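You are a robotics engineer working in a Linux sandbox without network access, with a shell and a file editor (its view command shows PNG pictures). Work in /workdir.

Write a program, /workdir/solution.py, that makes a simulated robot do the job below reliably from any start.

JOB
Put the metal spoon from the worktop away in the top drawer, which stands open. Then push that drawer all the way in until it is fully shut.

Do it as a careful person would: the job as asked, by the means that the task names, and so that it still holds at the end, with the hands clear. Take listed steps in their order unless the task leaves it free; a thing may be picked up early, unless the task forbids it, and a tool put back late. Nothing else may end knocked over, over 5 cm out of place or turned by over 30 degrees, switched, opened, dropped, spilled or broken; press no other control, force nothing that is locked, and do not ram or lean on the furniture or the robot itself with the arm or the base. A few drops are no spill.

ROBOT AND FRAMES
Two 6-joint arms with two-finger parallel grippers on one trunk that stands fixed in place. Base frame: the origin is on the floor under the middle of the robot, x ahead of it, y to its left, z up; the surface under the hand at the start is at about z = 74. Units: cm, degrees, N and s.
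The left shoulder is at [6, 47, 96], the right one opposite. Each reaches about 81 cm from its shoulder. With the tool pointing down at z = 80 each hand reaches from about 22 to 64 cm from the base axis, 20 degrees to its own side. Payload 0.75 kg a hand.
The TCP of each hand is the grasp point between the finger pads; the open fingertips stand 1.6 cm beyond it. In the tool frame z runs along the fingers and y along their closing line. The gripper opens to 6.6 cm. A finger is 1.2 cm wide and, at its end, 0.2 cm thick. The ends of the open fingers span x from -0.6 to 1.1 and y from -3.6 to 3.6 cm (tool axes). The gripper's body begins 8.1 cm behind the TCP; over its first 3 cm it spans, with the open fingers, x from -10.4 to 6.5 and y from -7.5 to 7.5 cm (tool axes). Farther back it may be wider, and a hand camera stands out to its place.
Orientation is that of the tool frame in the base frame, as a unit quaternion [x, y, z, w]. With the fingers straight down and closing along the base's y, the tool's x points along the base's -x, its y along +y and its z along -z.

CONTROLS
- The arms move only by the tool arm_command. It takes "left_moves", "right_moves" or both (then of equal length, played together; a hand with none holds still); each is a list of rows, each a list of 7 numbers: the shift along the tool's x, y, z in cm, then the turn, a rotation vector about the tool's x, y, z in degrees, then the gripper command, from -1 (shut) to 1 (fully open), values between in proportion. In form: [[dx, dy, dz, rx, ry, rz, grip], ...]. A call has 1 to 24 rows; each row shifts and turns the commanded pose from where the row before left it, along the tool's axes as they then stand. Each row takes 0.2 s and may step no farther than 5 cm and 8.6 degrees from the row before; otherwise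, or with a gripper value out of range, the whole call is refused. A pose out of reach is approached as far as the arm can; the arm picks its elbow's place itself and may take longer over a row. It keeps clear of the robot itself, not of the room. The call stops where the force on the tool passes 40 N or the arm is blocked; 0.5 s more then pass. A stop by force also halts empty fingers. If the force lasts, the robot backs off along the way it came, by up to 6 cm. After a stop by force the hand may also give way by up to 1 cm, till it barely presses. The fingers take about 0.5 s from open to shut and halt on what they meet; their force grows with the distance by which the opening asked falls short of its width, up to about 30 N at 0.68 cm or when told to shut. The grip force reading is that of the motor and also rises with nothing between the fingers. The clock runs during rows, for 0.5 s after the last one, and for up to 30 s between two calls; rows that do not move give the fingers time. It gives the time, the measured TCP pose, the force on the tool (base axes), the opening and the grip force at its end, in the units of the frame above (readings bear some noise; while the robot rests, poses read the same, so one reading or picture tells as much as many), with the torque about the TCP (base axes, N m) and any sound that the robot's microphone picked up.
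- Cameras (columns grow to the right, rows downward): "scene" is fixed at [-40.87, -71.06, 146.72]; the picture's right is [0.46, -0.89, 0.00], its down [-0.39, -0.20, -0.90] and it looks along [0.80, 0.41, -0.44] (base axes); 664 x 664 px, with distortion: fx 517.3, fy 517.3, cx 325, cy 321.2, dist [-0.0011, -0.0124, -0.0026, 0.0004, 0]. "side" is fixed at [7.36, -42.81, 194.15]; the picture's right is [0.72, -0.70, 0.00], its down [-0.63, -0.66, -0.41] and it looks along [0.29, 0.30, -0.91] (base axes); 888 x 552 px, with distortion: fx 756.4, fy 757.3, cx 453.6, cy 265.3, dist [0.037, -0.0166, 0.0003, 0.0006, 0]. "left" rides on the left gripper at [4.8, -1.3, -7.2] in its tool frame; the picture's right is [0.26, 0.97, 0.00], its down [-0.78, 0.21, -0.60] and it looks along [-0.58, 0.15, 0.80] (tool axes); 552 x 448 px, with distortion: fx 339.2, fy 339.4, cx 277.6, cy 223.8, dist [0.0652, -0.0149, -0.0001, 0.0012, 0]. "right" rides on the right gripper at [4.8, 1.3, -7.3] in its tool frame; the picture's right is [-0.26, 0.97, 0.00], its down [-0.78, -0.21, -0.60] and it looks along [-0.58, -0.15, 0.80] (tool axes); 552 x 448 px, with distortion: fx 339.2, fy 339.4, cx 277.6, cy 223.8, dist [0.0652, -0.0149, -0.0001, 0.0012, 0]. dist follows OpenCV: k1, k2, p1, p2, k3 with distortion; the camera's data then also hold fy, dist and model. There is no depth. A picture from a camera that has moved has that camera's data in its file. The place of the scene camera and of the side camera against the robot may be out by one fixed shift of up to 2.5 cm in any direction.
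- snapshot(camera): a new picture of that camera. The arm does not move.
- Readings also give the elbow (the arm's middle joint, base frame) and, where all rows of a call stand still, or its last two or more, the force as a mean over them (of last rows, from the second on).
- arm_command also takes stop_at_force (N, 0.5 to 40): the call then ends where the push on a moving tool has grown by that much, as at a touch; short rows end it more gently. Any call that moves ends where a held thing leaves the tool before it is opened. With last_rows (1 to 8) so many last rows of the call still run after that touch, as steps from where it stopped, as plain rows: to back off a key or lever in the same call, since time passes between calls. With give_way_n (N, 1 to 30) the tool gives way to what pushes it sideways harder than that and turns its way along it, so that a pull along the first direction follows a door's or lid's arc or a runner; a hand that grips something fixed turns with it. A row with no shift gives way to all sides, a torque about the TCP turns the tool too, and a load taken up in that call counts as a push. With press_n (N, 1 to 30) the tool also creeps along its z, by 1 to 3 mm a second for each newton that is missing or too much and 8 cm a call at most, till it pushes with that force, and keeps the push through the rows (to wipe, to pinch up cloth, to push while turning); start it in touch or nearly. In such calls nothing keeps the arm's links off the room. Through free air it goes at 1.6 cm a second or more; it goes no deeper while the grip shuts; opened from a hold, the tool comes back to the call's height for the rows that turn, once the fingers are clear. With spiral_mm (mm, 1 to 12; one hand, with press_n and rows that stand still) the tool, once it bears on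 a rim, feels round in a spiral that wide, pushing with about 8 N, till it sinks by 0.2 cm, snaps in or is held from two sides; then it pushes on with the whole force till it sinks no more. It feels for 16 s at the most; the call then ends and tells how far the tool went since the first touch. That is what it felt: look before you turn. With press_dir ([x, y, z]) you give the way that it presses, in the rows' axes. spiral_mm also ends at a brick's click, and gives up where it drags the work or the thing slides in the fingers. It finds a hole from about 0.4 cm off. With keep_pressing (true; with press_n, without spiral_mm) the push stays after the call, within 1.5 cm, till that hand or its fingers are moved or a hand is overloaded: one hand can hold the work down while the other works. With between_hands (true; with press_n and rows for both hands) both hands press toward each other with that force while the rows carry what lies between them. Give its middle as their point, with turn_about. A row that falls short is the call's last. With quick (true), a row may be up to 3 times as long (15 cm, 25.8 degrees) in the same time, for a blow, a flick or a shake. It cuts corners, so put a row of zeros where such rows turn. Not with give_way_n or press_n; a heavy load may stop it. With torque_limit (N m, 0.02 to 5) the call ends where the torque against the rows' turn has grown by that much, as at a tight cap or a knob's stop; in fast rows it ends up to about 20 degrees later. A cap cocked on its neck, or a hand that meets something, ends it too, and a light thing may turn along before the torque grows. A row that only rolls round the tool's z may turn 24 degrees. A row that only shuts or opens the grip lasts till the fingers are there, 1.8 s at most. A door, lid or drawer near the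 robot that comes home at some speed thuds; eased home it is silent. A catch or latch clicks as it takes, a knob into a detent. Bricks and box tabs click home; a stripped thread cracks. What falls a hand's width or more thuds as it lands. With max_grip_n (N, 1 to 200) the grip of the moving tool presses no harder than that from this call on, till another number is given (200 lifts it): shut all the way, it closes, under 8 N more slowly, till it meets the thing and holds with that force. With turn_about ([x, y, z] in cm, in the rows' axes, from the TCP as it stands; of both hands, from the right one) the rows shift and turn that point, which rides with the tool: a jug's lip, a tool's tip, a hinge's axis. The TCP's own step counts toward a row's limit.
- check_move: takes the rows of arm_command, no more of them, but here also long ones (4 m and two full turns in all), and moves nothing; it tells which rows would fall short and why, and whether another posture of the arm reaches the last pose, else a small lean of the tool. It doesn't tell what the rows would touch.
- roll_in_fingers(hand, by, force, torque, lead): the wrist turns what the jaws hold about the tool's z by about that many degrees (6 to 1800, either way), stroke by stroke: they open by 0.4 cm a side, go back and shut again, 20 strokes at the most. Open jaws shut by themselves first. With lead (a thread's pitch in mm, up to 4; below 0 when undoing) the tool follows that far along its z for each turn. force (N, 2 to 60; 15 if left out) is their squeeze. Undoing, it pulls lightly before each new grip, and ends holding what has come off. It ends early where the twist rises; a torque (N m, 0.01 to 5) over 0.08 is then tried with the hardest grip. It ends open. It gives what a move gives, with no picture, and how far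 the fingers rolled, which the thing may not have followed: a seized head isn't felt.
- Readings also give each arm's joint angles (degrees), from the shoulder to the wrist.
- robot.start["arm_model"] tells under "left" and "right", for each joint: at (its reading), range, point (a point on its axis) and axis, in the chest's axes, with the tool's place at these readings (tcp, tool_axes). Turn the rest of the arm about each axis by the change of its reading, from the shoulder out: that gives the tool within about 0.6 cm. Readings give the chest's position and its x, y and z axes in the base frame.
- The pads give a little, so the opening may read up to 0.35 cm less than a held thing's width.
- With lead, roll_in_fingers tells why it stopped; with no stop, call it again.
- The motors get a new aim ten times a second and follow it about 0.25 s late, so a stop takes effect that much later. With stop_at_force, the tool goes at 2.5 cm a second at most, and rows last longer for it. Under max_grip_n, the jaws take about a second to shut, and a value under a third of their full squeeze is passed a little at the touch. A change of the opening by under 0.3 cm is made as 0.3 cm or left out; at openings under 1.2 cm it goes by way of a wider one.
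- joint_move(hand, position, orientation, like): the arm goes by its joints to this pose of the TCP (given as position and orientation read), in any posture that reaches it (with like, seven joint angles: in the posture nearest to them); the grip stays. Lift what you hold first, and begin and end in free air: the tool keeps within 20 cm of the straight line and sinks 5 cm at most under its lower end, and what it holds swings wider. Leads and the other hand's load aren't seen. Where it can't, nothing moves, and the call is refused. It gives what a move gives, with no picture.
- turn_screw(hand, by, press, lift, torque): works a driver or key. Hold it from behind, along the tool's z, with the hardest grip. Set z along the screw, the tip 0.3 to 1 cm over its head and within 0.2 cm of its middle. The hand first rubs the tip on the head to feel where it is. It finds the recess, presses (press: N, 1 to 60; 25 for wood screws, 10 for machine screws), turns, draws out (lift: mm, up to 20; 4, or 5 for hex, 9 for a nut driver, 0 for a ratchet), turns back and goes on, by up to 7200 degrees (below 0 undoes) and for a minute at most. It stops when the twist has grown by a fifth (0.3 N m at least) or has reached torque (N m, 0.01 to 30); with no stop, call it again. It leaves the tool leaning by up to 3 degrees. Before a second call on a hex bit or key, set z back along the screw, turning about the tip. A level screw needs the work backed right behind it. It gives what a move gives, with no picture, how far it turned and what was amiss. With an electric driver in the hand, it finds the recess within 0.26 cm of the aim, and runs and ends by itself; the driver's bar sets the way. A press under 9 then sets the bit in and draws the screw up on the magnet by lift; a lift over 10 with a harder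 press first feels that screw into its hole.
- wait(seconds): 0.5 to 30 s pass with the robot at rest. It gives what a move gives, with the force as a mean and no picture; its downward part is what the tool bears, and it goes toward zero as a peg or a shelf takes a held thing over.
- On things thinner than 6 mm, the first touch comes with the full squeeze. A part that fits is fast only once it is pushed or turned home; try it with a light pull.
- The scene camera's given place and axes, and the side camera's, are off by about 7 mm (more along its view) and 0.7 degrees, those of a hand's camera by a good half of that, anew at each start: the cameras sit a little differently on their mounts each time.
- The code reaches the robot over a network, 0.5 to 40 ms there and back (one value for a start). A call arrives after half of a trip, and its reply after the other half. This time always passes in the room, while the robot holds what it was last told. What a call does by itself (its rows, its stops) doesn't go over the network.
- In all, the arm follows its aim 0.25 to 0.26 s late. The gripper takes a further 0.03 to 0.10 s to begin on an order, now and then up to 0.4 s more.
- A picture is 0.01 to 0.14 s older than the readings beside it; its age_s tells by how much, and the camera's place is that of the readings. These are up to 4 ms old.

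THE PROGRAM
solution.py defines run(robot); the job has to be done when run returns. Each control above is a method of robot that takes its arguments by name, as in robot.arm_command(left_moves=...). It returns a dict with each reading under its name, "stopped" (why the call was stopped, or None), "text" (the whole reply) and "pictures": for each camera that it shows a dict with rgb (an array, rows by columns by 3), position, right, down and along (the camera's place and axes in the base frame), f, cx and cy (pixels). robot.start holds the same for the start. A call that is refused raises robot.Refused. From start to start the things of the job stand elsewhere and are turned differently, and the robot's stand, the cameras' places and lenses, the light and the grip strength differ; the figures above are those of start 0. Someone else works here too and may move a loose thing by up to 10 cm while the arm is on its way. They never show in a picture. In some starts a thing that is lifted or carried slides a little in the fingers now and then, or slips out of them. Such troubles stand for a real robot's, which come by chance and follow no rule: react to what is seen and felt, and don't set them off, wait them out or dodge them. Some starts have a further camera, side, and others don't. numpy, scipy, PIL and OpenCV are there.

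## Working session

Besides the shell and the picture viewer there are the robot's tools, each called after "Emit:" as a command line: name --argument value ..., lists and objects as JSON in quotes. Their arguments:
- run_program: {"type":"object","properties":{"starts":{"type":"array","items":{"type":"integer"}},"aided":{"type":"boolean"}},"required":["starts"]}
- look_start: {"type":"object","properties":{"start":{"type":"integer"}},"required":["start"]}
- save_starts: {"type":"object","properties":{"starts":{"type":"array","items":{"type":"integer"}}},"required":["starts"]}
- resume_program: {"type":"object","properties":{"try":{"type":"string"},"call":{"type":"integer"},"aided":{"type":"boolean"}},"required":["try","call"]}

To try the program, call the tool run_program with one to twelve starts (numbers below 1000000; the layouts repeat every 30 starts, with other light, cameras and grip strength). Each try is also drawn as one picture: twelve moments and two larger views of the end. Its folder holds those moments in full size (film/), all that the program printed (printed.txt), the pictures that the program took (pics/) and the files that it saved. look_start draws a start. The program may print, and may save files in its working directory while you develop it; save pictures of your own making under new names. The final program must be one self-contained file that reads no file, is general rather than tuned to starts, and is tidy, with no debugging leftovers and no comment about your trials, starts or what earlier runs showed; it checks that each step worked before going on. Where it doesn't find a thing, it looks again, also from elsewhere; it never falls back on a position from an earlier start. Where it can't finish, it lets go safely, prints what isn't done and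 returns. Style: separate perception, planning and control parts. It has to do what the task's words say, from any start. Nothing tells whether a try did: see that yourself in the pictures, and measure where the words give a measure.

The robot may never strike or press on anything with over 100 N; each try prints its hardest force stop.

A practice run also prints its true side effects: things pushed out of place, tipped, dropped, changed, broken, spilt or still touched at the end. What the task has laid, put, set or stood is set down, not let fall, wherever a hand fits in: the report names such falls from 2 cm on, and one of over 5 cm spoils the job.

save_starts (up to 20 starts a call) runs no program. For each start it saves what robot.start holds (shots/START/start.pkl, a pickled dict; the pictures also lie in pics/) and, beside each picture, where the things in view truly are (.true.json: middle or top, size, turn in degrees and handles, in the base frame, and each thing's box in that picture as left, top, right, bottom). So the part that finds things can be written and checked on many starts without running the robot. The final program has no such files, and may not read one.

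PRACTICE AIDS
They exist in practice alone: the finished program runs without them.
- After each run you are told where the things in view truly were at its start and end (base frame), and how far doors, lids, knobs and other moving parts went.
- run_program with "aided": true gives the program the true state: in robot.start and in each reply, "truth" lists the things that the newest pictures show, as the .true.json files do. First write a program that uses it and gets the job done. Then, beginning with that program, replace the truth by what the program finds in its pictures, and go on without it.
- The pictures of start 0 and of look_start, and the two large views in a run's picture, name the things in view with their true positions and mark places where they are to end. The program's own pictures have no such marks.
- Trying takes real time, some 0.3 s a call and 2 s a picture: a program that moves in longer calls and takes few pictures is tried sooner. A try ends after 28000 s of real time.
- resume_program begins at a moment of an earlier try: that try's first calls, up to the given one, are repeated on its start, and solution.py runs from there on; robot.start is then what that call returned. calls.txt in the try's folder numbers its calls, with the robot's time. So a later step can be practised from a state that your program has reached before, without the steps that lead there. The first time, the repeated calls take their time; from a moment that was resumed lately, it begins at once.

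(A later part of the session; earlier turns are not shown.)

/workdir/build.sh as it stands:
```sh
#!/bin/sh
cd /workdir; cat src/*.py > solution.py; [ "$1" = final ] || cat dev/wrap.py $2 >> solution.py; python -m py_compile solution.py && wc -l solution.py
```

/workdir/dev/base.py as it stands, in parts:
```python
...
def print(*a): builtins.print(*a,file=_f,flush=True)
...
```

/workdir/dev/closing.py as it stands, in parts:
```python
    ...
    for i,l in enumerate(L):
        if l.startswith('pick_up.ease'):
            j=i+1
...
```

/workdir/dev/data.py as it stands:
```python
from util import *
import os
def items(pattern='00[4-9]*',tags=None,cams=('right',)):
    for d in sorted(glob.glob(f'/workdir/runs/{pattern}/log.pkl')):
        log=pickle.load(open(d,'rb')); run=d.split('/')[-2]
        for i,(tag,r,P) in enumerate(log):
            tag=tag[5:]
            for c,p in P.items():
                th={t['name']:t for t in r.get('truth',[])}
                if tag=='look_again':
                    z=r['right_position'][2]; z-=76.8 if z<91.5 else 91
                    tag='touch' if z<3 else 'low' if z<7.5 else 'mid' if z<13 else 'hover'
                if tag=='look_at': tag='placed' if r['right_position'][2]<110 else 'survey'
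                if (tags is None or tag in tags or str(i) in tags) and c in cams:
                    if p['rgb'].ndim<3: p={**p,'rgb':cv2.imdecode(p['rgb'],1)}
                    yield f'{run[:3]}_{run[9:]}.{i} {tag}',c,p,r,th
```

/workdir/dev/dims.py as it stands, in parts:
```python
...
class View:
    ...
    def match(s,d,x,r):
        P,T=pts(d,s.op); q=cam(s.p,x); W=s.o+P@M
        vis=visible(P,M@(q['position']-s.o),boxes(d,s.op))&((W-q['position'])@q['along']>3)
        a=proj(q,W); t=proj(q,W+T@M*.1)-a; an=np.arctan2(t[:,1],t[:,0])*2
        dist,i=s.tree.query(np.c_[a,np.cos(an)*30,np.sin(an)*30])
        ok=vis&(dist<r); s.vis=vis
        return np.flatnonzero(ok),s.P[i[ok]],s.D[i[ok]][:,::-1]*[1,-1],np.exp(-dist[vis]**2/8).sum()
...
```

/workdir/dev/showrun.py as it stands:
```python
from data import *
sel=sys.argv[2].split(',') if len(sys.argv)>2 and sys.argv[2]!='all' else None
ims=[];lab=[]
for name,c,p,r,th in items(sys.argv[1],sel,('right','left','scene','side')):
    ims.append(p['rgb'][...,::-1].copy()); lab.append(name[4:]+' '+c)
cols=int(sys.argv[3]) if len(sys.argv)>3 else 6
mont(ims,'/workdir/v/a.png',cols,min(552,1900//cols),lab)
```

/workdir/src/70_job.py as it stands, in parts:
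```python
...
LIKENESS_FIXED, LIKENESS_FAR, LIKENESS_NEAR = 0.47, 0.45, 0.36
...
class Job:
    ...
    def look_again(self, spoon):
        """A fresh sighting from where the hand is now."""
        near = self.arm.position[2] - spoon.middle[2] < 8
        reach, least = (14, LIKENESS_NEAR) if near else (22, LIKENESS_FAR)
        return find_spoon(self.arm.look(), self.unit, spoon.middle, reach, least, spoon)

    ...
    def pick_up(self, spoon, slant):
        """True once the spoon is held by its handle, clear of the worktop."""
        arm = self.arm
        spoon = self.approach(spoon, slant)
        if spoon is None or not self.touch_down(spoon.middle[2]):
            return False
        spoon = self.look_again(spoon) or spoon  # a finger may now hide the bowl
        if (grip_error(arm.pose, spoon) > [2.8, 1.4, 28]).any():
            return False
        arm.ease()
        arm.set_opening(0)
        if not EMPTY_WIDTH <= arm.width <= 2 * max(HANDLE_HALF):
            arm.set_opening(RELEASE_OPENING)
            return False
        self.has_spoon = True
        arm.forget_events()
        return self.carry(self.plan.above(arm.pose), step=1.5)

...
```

```bash
cd /workdir; c(){ sed 's/ q7=[-0-9]* dr=[-0-9.]*//; s/pick_up\.//; s/touch_down\.//; s/  */ /g'; }; grep -B4 -A4 STOP runs/026_start4/trace.txt | c; echo; awk '/^PLACED/{c++} c==2' runs/026_start2/trace.txt | c | sed 's/ tub=.*//' | head -48
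python - <<'E'
import glob,re
rows=[]
for f in sorted(glob.glob('/workdir/runs/*/trace.txt')):
    L=open(f).read().split('\n')
    for i,l in enumerate(L):
        if 'set_down.set_opening' in l and 'lay_in' in l and 'sp=' in l:
            g=lambda s:re.search(r'w=([\d.]+).*sp=\[.*?\],([-\d.]+),(\d+)',s)
            a,b=g(L[i-1]),g(L[i+1]) or g(L[i])
            if a and b: rows.append((f.split('/')[-2],float(a[1]),int(a[3]),int(b[3])))
print(len(rows)); print([r for r in rows if r[2]>30 or r[3]>30 or r[1]<0.15])
E
```

```text
set_opening t=186.9 p=[68.25, -58.95, 96.58] h=1 ln=26 F=[-18. 3. -7.] w=4.27 sp=[68.1, -58.9, 91.9],1.0,14 tub=[66.1, -44.6, 92.7] 
press t=189.0 p=[69.17, -59.11, 95.08] h=2 ln=26 F=[-29. 5. -4.] w=4.27 sp=[68.1, -58.9, 91.9],1.0,14 tub=[66.1, -44.6, 92.7] 
press t=191.1 p=[70.24, -59.3, 93.14] h=2 ln=26 F=[-34. 7. -1.] w=4.28 sp=[68.1, -58.9, 91.9],1.0,14 tub=[66.1, -44.6, 92.7] 
press t=193.2 p=[71.23, -59.47, 93.13] h=2 ln=28 F=[-36. 6. 8.] w=4.28 sp=[68.1, -58.9, 91.9],1.0,14 tub=[66.1, -44.6, 92.7] 
press t=195.1 p=[71.45, -59.49, 93.18] h=2 ln=28 F=[-27. 5. -6.] w=4.27 sp=[68.1, -58.9, 91.9],1.0,14 tub=[66.1, -44.6, 92.7] STOP stopped in row 7 (right hand): the force on the tool passed its limit at 40 N (the readings are from after the stop); the commanded pose is now the measured one stops so far: 1, the hardest at 40 N stopped in row 7 (right hand): the force on the tool passed its limit at 40 N (the readings are from after the stop); the commanded pose is now the measured one
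 [35] find_spoon [ 70.01 -59.6 91. ] 1 score=0.37
ease t=196.7 p=[71.44, -59.49, 93.2] h=2 ln=28 F=[23. -5. 5.] w=4.27 sp=[68.1, -58.9, 91.9],1.0,14 tub=[66.1, -44.6, 92.7] stops so far: 1, the hardest at 40 N
set_opening t=198.0 p=[71.39, -59.45, 92.98] h=2 ln=28 F=[32. -6. 6.] w=0.42 sp=[69.3, -59.5, 91.9],2.0,1 tub=[66.1, -44.6, 92.7] stops so far: 1, the hardest at 40 N
carry.move t=199.7 p=[71.46, -59.45, 99.28] h=3 ln=37 F=[36. -6. 5.] w=0.42 sp=[69.5, -59.5, 97.9],2.0,9 tub=[66.1, -44.6, 92.7] stops so far: 1, the hardest at 40 N

PLACED
 [19] find_spoon None
 [20] find_spoon [ 62.8 -26.89 91. ] 72 score=0.57
approach.travel.move t=114.4 p=[56.37, -34.61, 109.8] h=73 ln=14 F=[-20. -4. -10.] w=6.57 sp=[61.7, -26.6, 91.9],71.0,14
 [21] find_spoon [ 62.79 -26.78 91. ] 73 score=0.66
approach.move t=117.0 p=[59.77, -30.42, 101.89] h=74 ln=13 F=[-18. -6. -5.] w=6.57 sp=[61.7, -26.6, 91.9],71.0,14
 [22] find_spoon [ 62.55 -26.98 91. ] 73 score=0.67
approach.move t=119.4 p=[61.55, -26.65, 97.43] h=74 ln=15 F=[-23. -9. -6.] w=6.57 sp=[61.7, -26.6, 91.9],71.0,14
 [23] find_spoon [ 62.53 -26.7 91. ] 72 score=0.54
set_opening t=121.6 p=[61.62, -26.47, 97.38] h=74 ln=15 F=[-25. -10. -7.] w=4.28 sp=[61.7, -26.6, 91.9],71.0,14
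press t=123.7 p=[62.41, -26.2, 95.48] h=74 ln=16 F=[ 0. -0. 4.] w=4.28 sp=[61.7, -26.6, 91.9],71.0,14
press t=125.9 p=[62.96, -26.01, 93.23] h=74 ln=16 F=[ 1. -0. 6.] w=4.28 sp=[61.7, -26.6, 91.9],71.0,14
press t=128.0 p=[63.02, -26.01, 93.21] h=74 ln=16 F=[ 3. 1. 16.] w=4.33 sp=[61.7, -26.6, 91.9],71.0,14
 [24] find_spoon [ 63.86 -23.22 91. ] 68 score=0.37
travel.rise.move t=130.6 p=[63.11, -25.91, 96.6] h=75 ln=20 F=[ 2. -0. -8.] w=4.28 sp=[61.7, -26.6, 91.9],71.0,14
look_at.travel.move t=133.3 p=[40.44, -34.75, 118.49] h=20 ln=1 F=[ 1. 1. -7.] w=6.57 sp=[61.7, -26.6, 91.9],71.0,14
 [25] find_spoon [ 62.12 -26.17 91. ] 69 score=0.54
approach.travel.move t=136.2 p=[55.52, -33.87, 110.35] h=69 ln=13 F=[-21. -5. -11.] w=6.57 sp=[61.7, -26.6, 91.9],71.0,14
 [26] find_spoon [ 62.61 -26.98 91. ] 74 score=0.67
approach.move t=138.8 p=[60.0, -30.72, 101.84] h=74 ln=12 F=[-25. -9. -8.] w=6.57 sp=[61.7, -26.6, 91.9],71.0,14
 [27] find_spoon [ 62.56 -26.71 91. ] 73 score=0.70
approach.move t=141.2 p=[61.49, -26.37, 97.52] h=74 ln=15 F=[-25. -10. -4.] w=6.57 sp=[61.7, -26.6, 91.9],71.0,14
 [28] find_spoon [ 62.53 -26.44 91. ] 73 score=0.52
set_opening t=143.3 p=[61.62, -26.26, 97.48] h=74 ln=15 F=[-18. -7. -2.] w=4.28 sp=[61.7, -26.6, 91.9],71.0,14
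press t=145.4 p=[62.37, -25.94, 95.66] h=74 ln=16 F=[5. 1. 7.] w=4.28 sp=[61.7, -26.6, 91.9],71.0,14
press t=147.6 p=[62.9, -25.74, 93.22] h=74 ln=15 F=[-7. -3. 5.] w=4.28 sp=[61.7, -26.6, 91.9],71.0,14
press t=149.7 p=[62.97, -25.74, 93.24] h=74 ln=16 F=[-4. -0. 12.] w=4.33 sp=[61.7, -26.6, 91.9],71.0,14
 [29] find_spoon [ 63.65 -23.78 91. ] 68 score=0.39
travel.rise.move t=152.2 p=[63.1, -25.58, 97.09] h=75 ln=20 F=[27. 10. 3.] w=4.28 sp=[61.7, -26.6, 91.9],71.0,14
look_at.travel.move t=154.9 p=[40.53, -34.33, 118.29] h=21 ln=1 F=[ 2. 1. -6.] w=6.57 sp=[61.7, -26.6, 91.9],71.0,14
 [30] find_spoon [ 62.25 -26.23 91. ] 69 score=0.57
approach.travel.move t=157.9 p=[56.22, -36.49, 110.07] h=69 ln=16 F=[-22. -2. -10.] w=6.57 sp=[61.7, -26.6, 91.9],71.0,14
 [31] find_spoon [ 62.88 -26.81 91. ] 73 score=0.64
approach.move t=160.6 p=[60.43, -31.88, 101.74] h=74 ln=15 F=[-24. -6. -6.] w=6.57 sp=[61.7, -26.6, 91.9],71.0,14
 [32] find_spoon [ 62.38 -27. 91. ] 72 score=0.65
approach.move t=163.1 p=[61.5, -26.31, 97.84] h=73 ln=16 F=[-6. -3. 2.] w=6.57 sp=[61.7, -26.6, 91.9],71.0,14
 [33] find_spoon [ 62.86 -25.54 91. ] 73 score=0.54
approach.move t=164.6 p=[61.62, -25.2, 97.45] h=74 ln=17 F=[-7. -2. 3.] w=6.57 sp=[61.7, -26.6, 91.9],71.0,14
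 [34] find_spoon [ 62.83 -25.58 91. ] 73 score=0.51
set_opening t=166.6 p=[61.69, -25.16, 97.37] h=74 ln=17 F=[1. 0. 4.] w=4.28 sp=[61.7, -26.6, 91.9],71.0,14
press t=168.8 p=[62.39, -24.87, 95.3] h=74 ln=17 F=[ 0. -1. 4.] w=4.28 sp=[61.7, -26.6, 91.9],71.0,14
press t=170.9 p=[62.95, -24.63, 93.28] h=74 ln=17 F=[-18. -8. 4.] w=4.28 sp=[61.7, -26.6, 91.9],71.0,14
press t=173.0 p=[63.1, -24.63, 93.29] h=74 ln=18 F=[-17. -7. 13.] w=4.35 sp=[61.7, -26.6, 91.9],71.0,14
 [35] find_spoon [ 63.66 -24.05 91. ] 68 score=0.41
ease t=174.6 p=[63.12, -24.61, 93.3] h=74 ln=18 F=[-29. -12. 5.] w=4.33 sp=[61.7, -26.6, 91.9],71.0,14
set_opening t=176.0 p=[63.31, -24.38, 92.91] h=75 ln=18 F=[ 6. 2. 10.] w=0.34 sp=[62.4, -26.6, 91.9],71.0,15
carry.move t=177.7 p=[63.25, -24.45, 96.53] h=75 ln=21 F=[ 4. 1. -8.] w=0.34 sp=[62.5, -26.7, 95.4],72.0,14
TARGET tub [ 57.6 -48.58 91. ] -267 d 51.6 g 1.7
110
[('008_start61', 0.2, 35, 0), ('010_start91', 0.0, 1, 17), ('010_start92', 0.0, 14, 14), ('010_start93', 0.0, 0, 0), ('010_start95', 0.0, 14, 14), ('010_start95', 0.0, 88, 17), ('010_start96', 0.0, 156, 156), ('010_start97', 0.0, 14, 14), ('010_start98', 0.0, 0, 0), ('010_start99', 0.0, 14, 14), ('010_start99', 0.0, 89, 14), ('011_start96', 0.35, 65, 14), ('012_start2405', 0.25, 37, 17), ('014_start3033', 0.0, 99, 17), ('014_start3049', 0.57, 171, 177), ('014_start3050', 0.12, 96, 0), ('015_start3039', 0.0, 89, 14), ('015_start3077', 0.56, 176, 177), ('015_start3078', 0.0, 90, 14), ('015_start3088', 0.08, 95, 0), ('015_start3089', 0.1, 97, 0), ('025_start12', 0.33, 65, 14), ('025_start14', 0.0, 90, 0), ('025_start4', 0.53, 177, 177)]
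```

```bash
cd /workdir/dev; python showrun.py '026_start2' 22,23,24,28,29,35 3; python - <<'E'
import glob,re,numpy as np
out=[]
for f in sorted(glob.glob('/workdir/runs/0[12]*/trace.txt')):
    if int(f.split('/')[-2][:3])<14: continue
    L=open(f).read().split('\n'); last=None
    for i,l in enumerate(L):
        m=re.search(r'find_spoon \[\s*([-\d.]+)\s+([-\d.]+)\s+([-\d.]+)\s*\] (-?\d+) score=([\d.]+)',l)
        if 'find_spoon' in l and 'press' in L[i-1][:40]:
            t=re.search(r'sp=\[([-\d.]+), ([-\d.]+)',L[i-1]); ln=int(re.search(r'ln=(\d+)',L[i-1])[1])
            if m and last is not None: out.append((float(m[5]),np.hypot(float(m[1])-last[0],float(m[2])-last[1]),ln,f.split('/')[-2]))
            else: out.append((0,0,ln,''))
        if m: last=(float(m[1]),float(m[2]))
print(len(out),'none',sum(o[0]==0 for o in out)); s=np.array([o[0] for o in out if o[0]]); print(np.percentile(s,[5,10,25,50,90]))
for o in sorted(out):
    if o[1]>1.3: print(o)
E
```

```text
198 none 27
[0.41  0.46  0.515 0.58  0.66 ]
(0.37, np.float64(3.7254932559326956), 16, '026_start2')
(0.39, np.float64(2.8861739379323614), 16, '026_start2')
(0.41, np.float64(1.7406320691059296), 18, '026_start2')
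```

View /workdir/v/a.png

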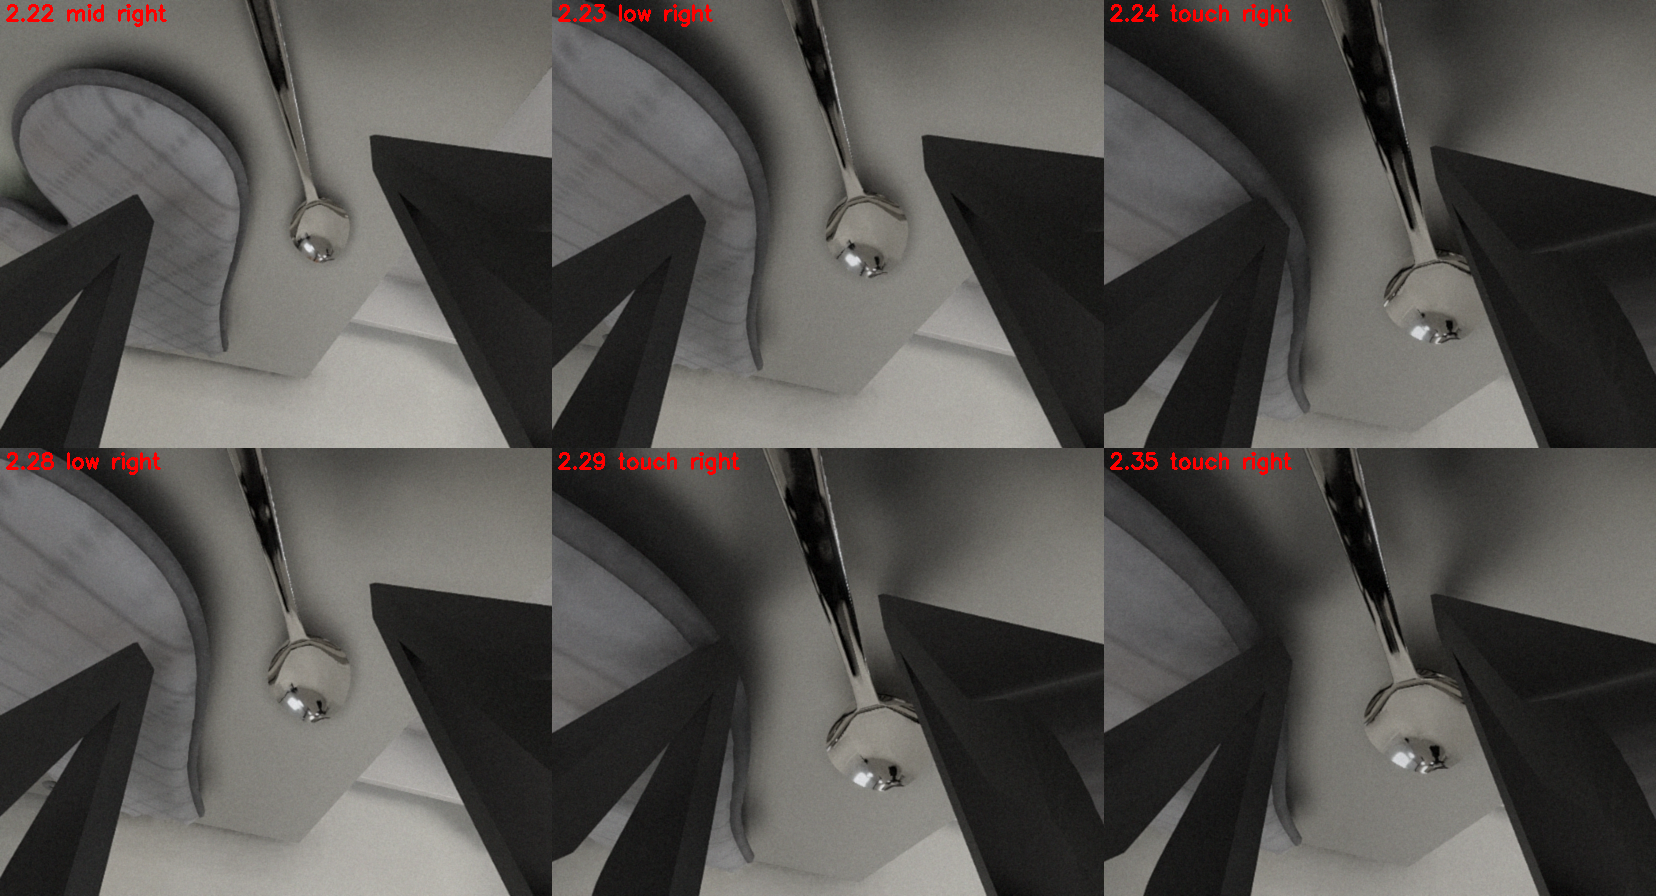

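```bash
cd /workdir; python - <<'E'
p='src/70_job.py'; s=open(p).read()
s=s.replace('''        spoon = self.look_again(spoon) or spoon  # a finger may now hide the bowl
''','''        seen = self.look_again(spoon)
        if seen and seen.score >= LIKENESS_FAR:  # else a finger may be hiding the bowl
            spoon = seen
''')
open(p,'w').write(s)
E
cat > dev/across.py <<'E'
import glob,re,sys,numpy as np
for pat in sys.argv[1:]:
    rows=[]
    for f in sorted(glob.glob(f'/workdir/runs/{pat}/trace.txt')):
        L=open(f).read().split('\n')
        for i,l in enumerate(L):
            if re.match(r'\S*pick_up\.set_opening',l) and 'ease' in L[i-1][:45] and 'sp=[' in l:
                g=lambda s:[float(x) for x in re.search(r'ln=(\d+).*sp=\[([-\d.]+), ([-\d.]+), [-\d.]+\],([-\d.]+)',s).groups()]
                a,b=g(L[i-1]),g(l); h=np.radians(a[3]); rows.append((a[0],abs(-(b[1]-a[1])*np.sin(h)+(b[2]-a[2])*np.cos(h))))
    r=np.array(rows)
    for lo,hi in((0,5),(5,15),(15,50)):
        x=r[(r[:,0]>=lo)&(r[:,0]<hi),1]
        if len(x): print(pat,(lo,hi),len(x),np.round([x.mean(),np.percentile(x,90),x.max()],2))
E
ls runs | cut -c1-3 | uniq -c | tr '\n' ' '; grep -l TARGET runs/*/trace.txt | cut -c6-8 | uniq; python dev/across.py '01[2-9]_*' '025_*' '026_*'; ./build.sh "" dev/x_far.py
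```

```text
      1 003       1 004       3 005      10 006       6 007      12 008      12 009      10 010      10 011      12 012      12 013      12 014      12 015      12 016      12 017      12 018       8 019      12 020      12 021       1 022       1 024       8 025       8 026 014
015
025
026
01[2-9]_* (0, 5) 76 [0.29 0.6  0.85]
01[2-9]_* (5, 15) 36 [0.22 0.41 0.73]
01[2-9]_* (15, 50) 18 [0.38 0.78 0.95]
1052 solution.pyTraceback (most recent call last):
  File "/workdir/dev/across.py", line 12, in <module>
    x=r[(r[:,0]>=lo)&(r[:,0]<hi),1]
         ~^^^^^
IndexError: too many indices for array: array is 1-dimensional, but 2 were indexed
```

Emit:
run_program --starts '[6031,6035,6038,6039,6043,6046,6049,6053,6056,6058]' --aided true

```text
start 6031: the program ran to its end; ended at 284 s after 154 calls; force stops 0; side effects: spoon tipped; picture: runs/027_start6031/film.png
truly, at the start (base frame, cm): spoon middle [48.6, -36.1, 91.9], turned -168.0 degrees; top sink unit drawer inside top [61.9, -11.8, 76.8], turned -135.0 degrees; top sink unit drawer middle [57.2, -7.1, 78.7], slid to 32.0 (shut 0.0, open 47.5); tub of dish soap paste middle [67.7, -51.1, 92.7], turned -135.0 degrees
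truly, at the end (base frame, cm): spoon middle [69.4, -32.4, 77.7], turned 44.0 degrees; top sink unit drawer middle [79.9, -29.7, 78.7], slid to -0.0 (shut 0.0, open 47.5)
truly, parts that move: top sink unit drawer slides from 0 (shut) to 475 (open) mm: 320 at the start, 0 to 321.1 on the way, -0 at the end; second sink unit drawer slides from 0 (shut) to 475 (open) mm: 0 at the start, 0 to 0 on the way, 0 at the end; third sink unit drawer slides from 0 (shut) to 475 (open) mm: 0 at the start, 0 to 0 on the way, 0 at the end
picked after 1 attempt(s), w=0.33, tilt=15; next d=59 roll=-116
picked after 1 attempt(s), w=0.55, tilt=8; next d=61 roll=92
picked after 2 attempt(s), w=0.55, tilt=175; next d=58 roll=41
picked after 1 attempt(s), w=0.59, tilt=175; The spoon lies in the top drawer, and the drawer is shut.

start 6035: the program ran to its end; ended at 330 s after 190 calls; force stops 0; side effects: none; picture: runs/027_start6035/film.png
truly, at the start (base frame, cm): spoon middle [48.7, -48.6, 91.9], turned 6.0 degrees; top sink unit drawer inside top [58.4, -15.3, 76.8], turned -135.0 degrees; top sink unit drawer middle [53.7, -10.6, 78.7], slid to 32.0 (shut 0.0, open 47.5)
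truly, at the end (base frame, cm): spoon middle [65.1, -35.6, 77.7], turned 42.0 degrees; top sink unit drawer middle [76.3, -33.3, 78.7], slid to -0.0 (shut 0.0, open 47.5)
truly, parts that move: top sink unit drawer slides from 0 (shut) to 475 (open) mm: 320 at the start, -0 to 320 on the way, -0 at the end; tap spout turns from 0 (shut) to 60 (open) degrees: 0 at the start, 0 to 0 on the way, 0 at the end; second sink unit drawer slides from 0 (shut) to 475 (open) mm: 0 at the start, 0 to 0 on the way, 0 at the end; third sink unit drawer slides from 0 (shut) to 475 (open) mm: 0 at the start, 0 to 0 on the way, 0 at the end
picked after 1 attempt(s), w=0.38, tilt=14; next d=58 roll=131
picked after 2 attempt(s), w=0.43, tilt=13; next d=22 roll=-123
picked after 1 attempt(s), w=0.29, tilt=7; next d=50 roll=-109
picked after 1 attempt(s), w=0.27, tilt=7; The spoon lies in the top drawer, and the drawer is shut.

start 6038: the program ran to its end; ended at 295 s after 166 calls; force stops 0; side effects: none; picture: runs/027_start6038/film.png
truly, at the start (base frame, cm): spoon middle [49.8, -38.6, 91.9], turned 137.0 degrees; top sink unit drawer inside top [58.4, -15.3, 76.8], turned -135.0 degrees; top sink unit drawer middle [53.7, -10.6, 78.7], slid to 32.0 (shut 0.0, open 47.5); tub of dish soap paste middle [65.0, -53.8, 92.7], turned -135.0 degrees; oven glove middle [78.7, -24.8, 92.4], turned -130.0 degrees
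truly, at the end (base frame, cm): spoon middle [66.5, -35.6, 77.7], turned 44.0 degrees; top sink unit drawer middle [76.3, -33.3, 78.7], slid to -0.0 (shut 0.0, open 47.5)
truly, parts that move: top sink unit drawer slides from 0 (shut) to 475 (open) mm: 320 at the start, 0 to 320 on the way, -0 at the end; second sink unit drawer slides from 0 (shut) to 475 (open) mm: 0 at the start, 0 to 0 on the way, 0 at the end; spray bottle trigger turns from 0 (shut) to 20 (open) degrees: -0 at the start, -0 to -0 on the way, -0 at the end; third sink unit drawer slides from 0 (shut) to 475 (open) mm: 0 at the start, 0 to 0 on the way, 0 at the end; tap spout turns from 0 (shut) to 60 (open) degrees: 0 at the start, 0 to 0 on the way, 0 at the end
picked after 1 attempt(s), w=0.41, tilt=13; next d=58 roll=-8
picked after 1 attempt(s), w=0.34, tilt=19; next d=57 roll=49
picked after 2 attempt(s), w=0.14, tilt=82; next d=63 roll=148
picked after 1 attempt(s), w=0.54, tilt=9; The spoon lies in the top drawer, and the drawer is shut.

start 6039: the program ran to its end; ended at 281 s after 164 calls; force stops 0; side effects: none; picture: runs/027_start6039/film.png
truly, at the start (base frame, cm): spoon middle [58.1, -33.5, 91.9], turned 96.0 degrees; top sink unit drawer inside top [61.9, -11.8, 76.8], turned -135.0 degrees; top sink unit drawer middle [57.2, -7.1, 78.7], slid to 32.0 (shut 0.0, open 47.5); tap spout middle [47.9, -93.5, 118.2], turned to 0.0 degrees (shut 0.0, open 60.0); tap lever middle [49.2, -103.2, 98.2], turned to 0.0 degrees (shut 0.0, open 40.0); plug middle [66.5, -85.2, 92.6], turned -135.0 degrees
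truly, at the end (base frame, cm): spoon middle [69.5, -32.4, 77.7], turned 42.0 degrees; top sink unit drawer middle [79.9, -29.7, 78.7], slid to -0.0 (shut 0.0, open 47.5)
truly, parts that move: top sink unit drawer slides from 0 (shut) to 475 (open) mm: 320 at the start, -0 to 320 on the way, -0 at the end; tap spout turns from 0 (shut) to 60 (open) degrees: 0 at the start, 0 to 0 on the way, 0 at the end; tap lever turns from 0 (shut) to 40 (open) degrees: 0 at the start, 0 to 0 on the way, 0 at the end; second sink unit drawer slides from 0 (shut) to 475 (open) mm: 0 at the start, 0 to 0 on the way, 0 at the end; third sink unit drawer slides from 0 (shut) to 475 (open) mm: 0 at the start, 0 to 0 on the way, 0 at the end
picked after 2 attempt(s), w=0.4, tilt=12; next d=58 roll=-2
picked after 1 attempt(s), w=0.37, tilt=14; next d=59 roll=-78
picked after 1 attempt(s), w=0.59, tilt=3; next d=60 roll=-64
picked after 1 attempt(s), w=0.37, tilt=3; The spoon lies in the top drawer, and the drawer is shut.

start 6043: the program ran to its end; ended at 261 s after 134 calls; force stops 0; side effects: none; picture: runs/027_start6043/film.png
truly, at the start (base frame, cm): spoon middle [43.7, -49.4, 91.9], turned -177.0 degrees; top sink unit drawer inside top [58.4, -15.3, 76.8], turned -135.0 degrees; top sink unit drawer middle [53.7, -10.6, 78.7], slid to 32.0 (shut 0.0, open 47.5); tub of dish soap paste middle [64.8, -54.0, 92.7], turned -135.0 degrees
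truly, at the end (base frame, cm): spoon middle [66.7, -35.1, 77.7], turned 43.0 degrees; top sink unit drawer middle [76.3, -33.3, 78.7], slid to -0.0 (shut 0.0, open 47.5)
truly, parts that move: top sink unit drawer slides from 0 (shut) to 475 (open) mm: 320 at the start, -0 to 320 on the way, -0 at the end; second sink unit drawer slides from 0 (shut) to 475 (open) mm: 0 at the start, 0 to 0 on the way, 0 at the end; third sink unit drawer slides from 0 (shut) to 475 (open) mm: 0 at the start, 0 to 0 on the way, 0 at the end
picked after 1 attempt(s), w=0.26, tilt=18; next d=59 roll=168
picked after 1 attempt(s), w=0.55, tilt=15; next d=57 roll=-92
picked after 1 attempt(s), w=0.42, tilt=21; next d=58 roll=116
picked after 1 attempt(s), w=0.6, tilt=15; The spoon lies in the top drawer, and the drawer is shut.

start 6046: the program ran to its end; ended at 263 s after 141 calls; force stops 0; side effects: none; picture: runs/027_start6046/film.png
truly, at the start (base frame, cm): spoon middle [54.8, -38.5, 91.9], turned -114.0 degrees; top sink unit drawer inside top [61.9, -11.8, 76.8], turned -135.0 degrees; top sink unit drawer middle [57.2, -7.1, 78.7], slid to 32.0 (shut 0.0, open 47.5); tap spout middle [47.9, -93.5, 118.2], turned to 0.0 degrees (shut 0.0, open 60.0); tap lever middle [49.2, -103.2, 98.2], turned to 0.0 degrees (shut 0.0, open 40.0); plug middle [66.5, -85.2, 92.6], turned -135.0 degrees
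truly, at the end (base frame, cm): spoon middle [69.5, -33.1, 77.7], turned 41.0 degrees; top sink unit drawer middle [79.9, -29.7, 78.7], slid to -0.0 (shut 0.0, open 47.5)
truly, parts that move: top sink unit drawer slides from 0 (shut) to 475 (open) mm: 320 at the start, -0 to 320 on the way, -0 at the end; tap spout turns from 0 (shut) to 60 (open) degrees: 0 at the start, 0 to 0 on the way, 0 at the end; tap lever turns from 0 (shut) to 40 (open) degrees: 0 at the start, 0 to 0 on the way, 0 at the end; second sink unit drawer slides from 0 (shut) to 475 (open) mm: 0 at the start, 0 to 0 on the way, 0 at the end; third sink unit drawer slides from 0 (shut) to 475 (open) mm: 0 at the start, 0 to 0 on the way, 0 at the end
picked after 1 attempt(s), w=0.29, tilt=2; next d=59 roll=144
picked after 1 attempt(s), w=0.4, tilt=7; next d=60 roll=18
picked after 1 attempt(s), w=0.4, tilt=17; next d=29 roll=37
picked after 1 attempt(s), w=0.29, tilt=2; The spoon lies in the top drawer, and the drawer is shut.

start 6049: the program ran to its end; ended at 272 s after 148 calls; force stops 0; side effects: none; picture: runs/027_start6049/film.png
truly, at the start (base frame, cm): spoon middle [33.2, -48.6, 91.9], turned 35.0 degrees; top sink unit drawer middle [53.7, -10.6, 78.7], slid to 32.0 (shut 0.0, open 47.5)
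truly, at the end (base frame, cm): spoon middle [64.5, -35.8, 77.7], turned 46.0 degrees; top sink unit drawer middle [76.3, -33.3, 78.7], slid to -0.0 (shut 0.0, open 47.5)
truly, parts that move: top sink unit drawer slides from 0 (shut) to 475 (open) mm: 320 at the start, -0 to 320 on the way, -0 at the end; second sink unit drawer slides from 0 (shut) to 475 (open) mm: 0 at the start, 0 to 0 on the way, 0 at the end; spray bottle trigger turns from 0 (shut) to 20 (open) degrees: -0 at the start, -0 to -0 on the way, -0 at the end; third sink unit drawer slides from 0 (shut) to 475 (open) mm: 0 at the start, 0 to 0 on the way, 0 at the end
picked after 1 attempt(s), w=0.36, tilt=21; next d=22 roll=68
picked after 1 attempt(s), w=0.33, tilt=15; next d=26 roll=-125
picked after 1 attempt(s), w=0.33, tilt=14; next d=61 roll=-34
picked after 1 attempt(s), w=0.36, tilt=21; The spoon lies in the top drawer, and the drawer is shut.

start 6053: the program ran to its end; ended at 249 s after 134 calls; force stops 0; side effects: none; picture: runs/027_start6053/film.png
truly, at the start (base frame, cm): spoon middle [50.6, -44.6, 91.9], turned 165.0 degrees; top sink unit drawer inside top [65.4, -15.3, 76.8], turned -135.0 degrees; top sink unit drawer middle [60.8, -10.6, 78.7], slid to 32.0 (shut 0.0, open 47.5); tub of dish soap paste middle [68.5, -57.3, 92.7], turned -135.0 degrees
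truly, at the end (base frame, cm): spoon middle [73.2, -36.1, 77.7], turned 46.0 degrees; top sink unit drawer middle [83.4, -33.3, 78.7], slid to -0.0 (shut 0.0, open 47.5)
truly, parts that move: top sink unit drawer slides from 0 (shut) to 475 (open) mm: 320 at the start, 0 to 321.1 on the way, -0 at the end; second sink unit drawer slides from 0 (shut) to 475 (open) mm: 0 at the start, 0 to 0 on the way, 0 at the end; tap spout turns from 0 (shut) to 60 (open) degrees: 0 at the start, 0 to 0 on the way, 0 at the end; third sink unit drawer slides from 0 (shut) to 475 (open) mm: 0 at the start, 0 to 0 on the way, 0 at the end
picked after 1 attempt(s), w=0.26, tilt=28; next d=57 roll=60
picked after 1 attempt(s), w=0.32, tilt=3; next d=56 roll=-108
picked after 1 attempt(s), w=0.42, tilt=15; next d=58 roll=25
picked after 1 attempt(s), w=0.36, tilt=11; The spoon lies in the top drawer, and the drawer is shut.

start 6056: the program ran to its end; ended at 236 s after 131 calls; force stops 0; side effects: none; picture: runs/027_start6056/film.png
truly, at the start (base frame, cm): spoon middle [50.6, -33.2, 91.9], turned -79.0 degrees; top sink unit drawer inside top [58.4, -15.3, 76.8], turned -135.0 degrees; top sink unit drawer middle [53.7, -10.6, 78.7], slid to 32.0 (shut 0.0, open 47.5)
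truly, at the end (base frame, cm): spoon middle [67.3, -34.8, 77.7], turned 43.0 degrees; top sink unit drawer middle [76.3, -33.3, 78.7], slid to -0.0 (shut 0.0, open 47.5)
truly, parts that move: top sink unit drawer slides from 0 (shut) to 475 (open) mm: 320 at the start, 0 to 320 on the way, -0 at the end; second sink unit drawer slides from 0 (shut) to 475 (open) mm: 0 at the start, 0 to 0 on the way, 0 at the end; third sink unit drawer slides from 0 (shut) to 475 (open) mm: 0 at the start, 0 to 0 on the way, 0 at the end
picked after 1 attempt(s), w=0.45, tilt=2; next d=57 roll=22
picked after 1 attempt(s), w=0.45, tilt=7; next d=57 roll=81
picked after 1 attempt(s), w=0.6, tilt=5; next d=55 roll=74
picked after 1 attempt(s), w=0.6, tilt=13; The spoon lies in the top drawer, and the drawer is shut.

start 6058: the program ran to its end; ended at 261 s after 146 calls; force stops 0; side effects: none; picture: runs/027_start6058/film.png
truly, at the start (base frame, cm): spoon middle [54.0, -35.2, 91.9], turned 121.0 degrees; top sink unit drawer inside top [61.9, -11.8, 76.8], turned -135.0 degrees; top sink unit drawer middle [57.2, -7.1, 78.7], slid to 32.0 (shut 0.0, open 47.5)
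truly, at the end (base frame, cm): spoon middle [68.1, -33.2, 77.7], turned 45.0 degrees; top sink unit drawer middle [79.9, -29.7, 78.7], slid to -0.0 (shut 0.0, open 47.5)
truly, parts that move: top sink unit drawer slides from 0 (shut) to 475 (open) mm: 320 at the start, 0 to 320 on the way, -0 at the end; second sink unit drawer slides from 0 (shut) to 475 (open) mm: 0 at the start, 0 to 0 on the way, 0 at the end; third sink unit drawer slides from 0 (shut) to 475 (open) mm: 0 at the start, 0 to 0 on the way, 0 at the end
picked after 1 attempt(s), w=0.38, tilt=21; next d=59 roll=113
picked after 1 attempt(s), w=0.32, tilt=17; next d=60 roll=8
picked after 1 attempt(s), w=0.32, tilt=17; next d=22 roll=48
picked after 1 attempt(s), w=0.28, tilt=19; The spoon lies in the top drawer, and the drawer is shut.
```

```bash
cd /workdir; c(){ sed 's/ q7=[-0-9]* dr=[-0-9.]*//; s/pick_up\.//; s/touch_down\.//; s/  */ /g; s/ tub=.*//'; }; awk '/^PLACED/{c++} c==1||c==2' runs/027_start6031/trace.txt | c | sed -n '8,58p'; python dev/across.py '026_*' '027_*'; for s in 6035 6038 6039; do echo == $s; grep -n -B7 -A1 'look_at' runs/027_start$s/trace.txt | c | grep -B6 -A2 -m3 'travel.rise' | grep -v set_down | tail -22; done
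```

```text
 [14] find_spoon [ 60.56 -25.62 91. ] -100 score=0.69
set_opening t=74.1 p=[59.73, -27.01, 97.78] h=-97 ln=11 F=[-21. -8. -5.] w=4.29 sp=[61.1, -25.5, 91.9],-100.0,14
press t=76.2 p=[60.29, -26.8, 95.83] h=-97 ln=11 F=[6. 3. 7.] w=4.29 sp=[61.1, -25.5, 91.9],-100.0,14
press t=78.3 p=[60.68, -26.64, 93.34] h=-97 ln=11 F=[7. 3. 7.] w=4.29 sp=[61.1, -25.5, 91.9],-100.0,14
press t=80.4 p=[60.8, -26.65, 92.97] h=-97 ln=11 F=[ 2. 1. 10.] w=4.38 sp=[61.1, -25.5, 91.9],-100.0,14
press t=82.5 p=[60.79, -26.65, 92.97] h=-97 ln=11 F=[ 4. 2. 13.] w=4.33 sp=[61.1, -25.5, 91.9],-100.0,14
 [15] find_spoon [ 60.72 -25.82 91. ] -99 score=0.76
ease t=83.9 p=[60.75, -26.64, 92.98] h=-97 ln=11 F=[-16. -5. 0.] w=4.29 sp=[61.1, -25.5, 91.9],-100.0,14
set_opening t=85.2 p=[60.67, -26.65, 92.93] h=-97 ln=11 F=[-26. -9. 0.] w=0.55 sp=[60.9, -25.5, 91.9],-102.0,10
carry.move t=86.9 p=[60.75, -26.79, 97.64] h=-97 ln=13 F=[-2. -1. -8.] w=0.55 sp=[61.0, -25.5, 96.7],-103.0,8
TARGET far [ 63.71 -26.78 91. ] 111 d 61.1 tub 15.5
carry.move t=92.3 p=[62.7, -26.03, 100.22] h=61 ln=22 F=[16. 5. -2.] w=0.53 sp=[62.8, -26.5, 99.1],57.0,42
carry.move t=94.4 p=[63.36, -25.79, 101.05] h=111 ln=25 F=[29. 12. 6.] w=0.53 sp=[64.3, -26.2, 100.3],109.0,48
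set_down.press t=96.5 p=[63.41, -25.76, 98.81] h=111 ln=25 F=[28. 11. 4.] w=0.53 sp=[64.3, -26.2, 98.0],109.0,49
set_down.press t=98.6 p=[63.42, -25.73, 96.73] h=111 ln=25 F=[24. 8. 4.] w=0.53 sp=[64.4, -26.2, 96.0],109.0,49
set_down.press t=100.7 p=[63.41, -25.7, 94.97] h=111 ln=26 F=[16. 6. 4.] w=0.53 sp=[64.4, -26.2, 94.3],109.0,50
set_down.press t=102.8 p=[63.5, -25.67, 93.6] h=111 ln=27 F=[9. 3. 6.] w=0.53 sp=[64.4, -26.2, 92.9],108.0,52
set_down.press t=104.9 p=[63.68, -25.59, 92.5] h=111 ln=28 F=[ 8. 4. 11.] w=0.13 sp=[64.8, -26.2, 92.2],103.0,120
set_down.press t=107.0 p=[63.69, -25.59, 92.48] h=111 ln=28 F=[ 9. 4. 11.] w=0.15 sp=[64.8, -26.2, 92.2],103.0,121
set_down.press t=109.2 p=[63.71, -25.59, 92.47] h=111 ln=28 F=[ 7. 4. 10.] w=0.15 sp=[64.8, -26.2, 92.2],103.0,121
set_down.ease t=109.9 p=[63.66, -25.59, 92.37] h=111 ln=28 F=[20. 8. 10.] w=0.15 sp=[64.7, -26.2, 92.1],103.0,126
set_down.set_opening t=112.1 p=[63.97, -25.48, 92.98] h=112 ln=29 F=[12. 5. 5.] w=2.97 sp=[64.1, -26.2, 92.0],108.0,177
travel.rise.move t=113.8 p=[63.57, -25.71, 99.12] h=111 ln=22 F=[-27. -10. -8.] w=3.06 sp=[64.1, -26.2, 92.0],108.0,177
travel.move t=117.1 p=[30.49, -23.1, 117.98] h=45 ln=1 F=[ 0. -2. -10.] w=6.6 sp=[64.1, -26.2, 92.0],108.0,177
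PLACED
 [16] find_spoon [ 64.06 -26.98 91. ] 107 score=0.66
approach.travel.move t=121.1 p=[60.03, -34.78, 109.41] h=106 ln=21 F=[-26. -5. -14.] w=6.6 sp=[64.1, -26.2, 92.0],108.0,177
 [17] find_spoon [ 63.88 -27.57 91. ] 113 score=0.67
approach.move t=123.6 p=[62.17, -31.53, 102.19] h=113 ln=19 F=[4. 1. 6.] w=6.6 sp=[64.1, -26.2, 92.0],108.0,177
 [18] find_spoon [ 64.18 -27.48 91. ] 113 score=0.70
approach.move t=126.1 p=[62.01, -27.15, 96.89] h=114 ln=16 F=[-18. -7. -3.] w=6.6 sp=[64.1, -26.2, 92.0],108.0,177
 [19] find_spoon [ 63.8 -26.99 91. ] 108 score=0.68
set_opening t=128.1 p=[62.12, -27.02, 96.78] h=113 ln=16 F=[-7. -4. 1.] w=4.29 sp=[64.1, -26.2, 92.0],108.0,177
press t=130.2 p=[62.87, -26.71, 94.97] h=113 ln=17 F=[4. 1. 5.] w=4.29 sp=[64.1, -26.2, 92.0],108.0,177
press t=132.3 p=[63.43, -26.5, 93.15] h=113 ln=17 F=[ 3. 0. 12.] w=4.38 sp=[64.1, -26.2, 92.0],108.0,177
press t=134.5 p=[63.43, -26.5, 93.13] h=113 ln=17 F=[ 6. 2. 14.] w=4.38 sp=[64.1, -26.2, 92.0],108.0,177
 [20] find_spoon [ 64.08 -26.86 91. ] 108 score=0.62
ease t=136.2 p=[63.43, -26.5, 93.13] h=113 ln=17 F=[2. 0. 9.] w=4.38 sp=[64.1, -26.2, 92.0],108.0,177
set_opening t=137.5 p=[63.41, -26.49, 92.91] h=113 ln=17 F=[2. 1. 5.] w=0.0 sp=[64.9, -26.1, 92.0],105.0,177
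set_opening t=139.2 p=[63.46, -26.48, 92.92] h=113 ln=17 F=[12. 4. 5.] w=2.99 sp=[65.6, -25.8, 92.0],112.0,177
travel.rise.move t=140.9 p=[63.42, -26.45, 97.52] h=113 ln=20 F=[ -3. -1. -10.] w=2.99 sp=[65.6, -25.8, 92.0],112.0,177
look_at.travel.move t=144.8 p=[40.76, -34.99, 118.3] h=20 ln=1 F=[ -0. 1. -10.] w=6.6 sp=[65.6, -25.8, 92.0],112.0,177
 [21] find_spoon [ 63.23 -26.69 91. ] 120 score=0.61
approach.travel.move t=149.7 p=[60.09, -34.51, 109.51] h=118 ln=22 F=[-24. -5. -12.] w=6.6 sp=[65.6, -25.8, 92.0],112.0,177
 [22] find_spoon [ 64.99 -27.23 91. ] 115 score=0.69
approach.move t=152.5 p=[63.21, -31.2, 101.44] h=115 ln=20 F=[-26. -8. -8.] w=6.6 sp=[65.6, -25.8, 92.0],112.0,177
 [23] find_spoon [ 65.42 -27.22 91. ] 114 score=0.68
approach.move t=154.8 p=[63.35, -26.86, 97.45] h=114 ln=19 F=[-25. -10. -5.] w=6.6 sp=[65.6, -25.8, 92.0],112.0,177
 [24] find_spoon [ 65.33 -26.58 91. ] 113 score=0.68
approach.move t=156.2 p=[63.41, -26.17, 96.72] h=112 ln=20 F=[18. 6. 5.] w=6.6 sp=[65.6, -25.8, 92.0],112.0,177
 [25] find_spoon [ 65.28 -26.64 91. ] 113 score=0.65
026_* (0, 5) 22 [0.32 0.7  0.92]
026_* (5, 15) 7 [0.22 0.41 0.45]
026_* (15, 50) 4 [0.49 0.65 0.66]
027_* (0, 5) 16 [0.36 0.72 0.92]
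027_* (5, 15) 20 [0.31 0.71 0.82]
027_* (15, 50) 7 [0.39 0.62 0.79]
== 6035
56-press t=82.2 p=[62.36, -36.7, 92.85] h=139 ln=8 F=[6. 0. 7.] w=4.27 sp=[63.5, -37.1, 91.9],137.0,0
57-press t=84.3 p=[62.4, -36.7, 92.81] h=139 ln=9 F=[-11. -1. 6.] w=4.3 sp=[63.5, -37.1, 91.9],137.0,0
58- [20] find_spoon [ 63.4 -37.07 91. ] 140 score=0.67
59-ease t=85.7 p=[62.38, -36.71, 92.81] h=139 ln=9 F=[ 0. -1. 5.] w=4.26 sp=[63.5, -37.1, 91.9],137.0,0
60-set_opening t=87.0 p=[62.33, -36.72, 92.72] h=139 ln=8 F=[9. 1. 6.] w=0.52 sp=[63.3, -37.3, 91.9],136.0,13
61-carry.move t=89.5 p=[62.25, -36.65, 97.94] h=139 ln=10 F=[-22. -4. -7.] w=0.0 sp=[64.1, -38.9, 91.9],133.0,0
62-travel.rise.move t=90.5 p=[62.38, -36.61, 98.57] h=139 ln=11 F=[13. 1. -4.] w=0.0 sp=[64.1, -38.9, 91.9],133.0,0
63:look_at.travel.move t=95.2 p=[41.92, -41.18, 118.34] h=9 ln=1 F=[ -0. -0. -10.] w=6.57 sp=[64.1, -38.9, 91.9],133.0,0
64- [21] find_spoon [ 62.01 -39.63 91. ] 138 score=0.68
--
94-travel.rise.move t=149.8 p=[26.39, -53.48, 99.86] h=-139 ln=2 F=[ 0. -2. -9.] w=3.02 sp=[27.5, -53.1, 91.9],-143.0,4
95-travel.move t=155.3 p=[29.34, -26.34, 117.11] h=24 ln=1 F=[ -8. -10. -14.] w=6.59 sp=[27.5, -53.1, 91.9],-143.0,4
96-travel.move t=156.4 p=[29.75, -22.94, 119.25] h=45 ln=2 F=[-10. -11. -14.] w=6.59 sp=[27.5, -53.1, 91.9],-143.0,4
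--
176-travel.rise.move t=289.0 p=[43.78, -12.05, 98.43] h=45 ln=2 F=[-5. -5. -7.] w=2.95 sp=[42.2, -12.7, 77.6],42.0,14
177:look_at.travel.move t=290.6 p=[35.4, -19.79, 104.23] h=43 ln=1 F=[13. 10. 6.] w=6.55 sp=[42.2, -12.7, 77.6],42.0,14
178- [49] find_spoon [ 41.36 -15.67 76.8 ] 45 score=0.55
== 6038
74-press t=119.4 p=[61.79, -28.26, 93.01] h=68 ln=12 F=[12. 3. 14.] w=4.32 sp=[60.8, -29.0, 91.9],67.0,4
75-press t=121.5 p=[61.78, -28.26, 93.01] h=68 ln=12 F=[13. 4. 14.] w=4.32 sp=[60.8, -29.0, 91.9],67.0,4
76- [20] find_spoon [ 61.51 -28.77 91. ] 69 score=0.38
77-ease t=123.3 p=[61.76, -28.27, 93.01] h=68 ln=12 F=[22. 7. 15.] w=4.28 sp=[60.8, -29.0, 91.9],67.0,4
78-set_opening t=124.6 p=[61.73, -28.25, 92.86] h=68 ln=12 F=[8. 2. 6.] w=0.0 sp=[60.9, -29.2, 92.5],77.0,82
79-set_opening t=126.3 p=[61.83, -28.3, 92.94] h=68 ln=12 F=[16. 5. 6.] w=2.96 sp=[60.9, -29.1, 91.9],88.0,17
80-travel.rise.move t=128.1 p=[61.69, -28.11, 97.56] h=68 ln=15 F=[ -5. -1. -10.] w=2.99 sp=[60.9, -29.1, 91.9],88.0,17
81:look_at.travel.move t=130.6 p=[40.79, -36.13, 118.51] h=18 ln=2 F=[ -3. 0. -10.] w=6.6 sp=[60.9, -29.1, 91.9],88.0,17
82- [21] find_spoon [ 60.57 -30.05 91. ] 90 score=0.58
--
115-travel.rise.move t=187.3 p=[69.73, -43.24, 97.91] h=148 ln=29 F=[-17. -2. -8.] w=3.03 sp=[71.0, -43.8, 91.9],170.0,17
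116-travel.move t=191.8 p=[29.86, -22.42, 118.61] h=45 ln=2 F=[ -4. -3. -12.] w=6.6 sp=[71.0, -43.8, 91.9],170.0,17
117-PLACED
--
153-travel.rise.move t=255.6 p=[44.37, -11.97, 98.38] h=45 ln=2 F=[ -7. -7. -10.] w=3.03 sp=[43.5, -12.6, 77.6],44.0,0
154:look_at.travel.move t=257.1 p=[35.74, -19.82, 104.27] h=42 ln=1 F=[13. 12. 6.] w=6.6 sp=[43.5, -12.6, 77.6],44.0,0
155- [36] find_spoon [ 43.39 -14.14 76.8 ] 44 score=0.57
== 6039
16-approach.travel.move t=23.9 p=[55.42, -39.91, 109.11] h=96 ln=7 F=[-22. -3. -12.] w=6.6 sp=[58.1, -33.5, 91.9],96.0,0
17- [12] find_spoon [ 57.45 -33.55 91. ] 97 score=0.76
18-approach.move t=26.4 p=[57.76, -36.69, 102.01] h=97 ln=2 F=[-24. -4. -8.] w=6.6 sp=[58.1, -33.5, 91.9],96.0,0
19- [13] find_spoon [ 57.63 -33.71 91. ] 97 score=0.77
20-approach.move t=28.4 p=[57.66, -32.72, 98.15] h=97 ln=1 F=[4. 0. 6.] w=6.6 sp=[53.9, -35.0, 91.9],108.0,9
21- [14] find_spoon None
22-travel.rise.move t=29.8 p=[57.74, -32.66, 98.46] h=97 ln=1 F=[ 7. 3. -1.] w=6.6 sp=[53.9, -35.1, 91.9],108.0,14
23:look_at.travel.move t=32.7 p=[41.54, -37.07, 117.75] h=16 ln=0 F=[ 1. 1. -8.] w=6.6 sp=[53.9, -35.1, 91.9],108.0,14
24- [15] find_spoon [ 52.83 -34.34 91. ] 109 score=0.68
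--
50-travel.rise.move t=77.4 p=[62.89, -42.74, 100.11] h=2 ln=13 F=[-26. -2. -7.] w=3.01 sp=[63.0, -42.0, 91.9],-25.0,14
51-travel.move t=80.9 p=[30.49, -22.57, 118.05] h=45 ln=2 F=[ 1. -1. -8.] w=6.6 sp=[63.0, -42.0, 91.9],-25.0,14
52-PLACED
--
56- [22] find_spoon None
57:look_at.travel.move t=87.4 p=[36.07, -42.98, 117.97] h=7 ln=0 F=[-12. -2. -11.] w=6.6 sp=[63.0, -42.0, 91.9],-25.0,14
58- [23] find_spoon [ 61.2 -40.79 91. ] -21 score=0.59
--
114-travel.rise.move t=176.3 p=[65.41, -36.06, 100.22] h=-54 ln=22 F=[-25. -5. -6.] w=3.04 sp=[65.1, -35.8, 91.9],-63.0,0
115-travel.move t=180.5 p=[30.38, -22.64, 117.91] h=44 ln=2 F=[ 1. 1. -7.] w=6.6 sp=[65.1, -35.8, 91.9],-63.0,0
116-PLACED
```

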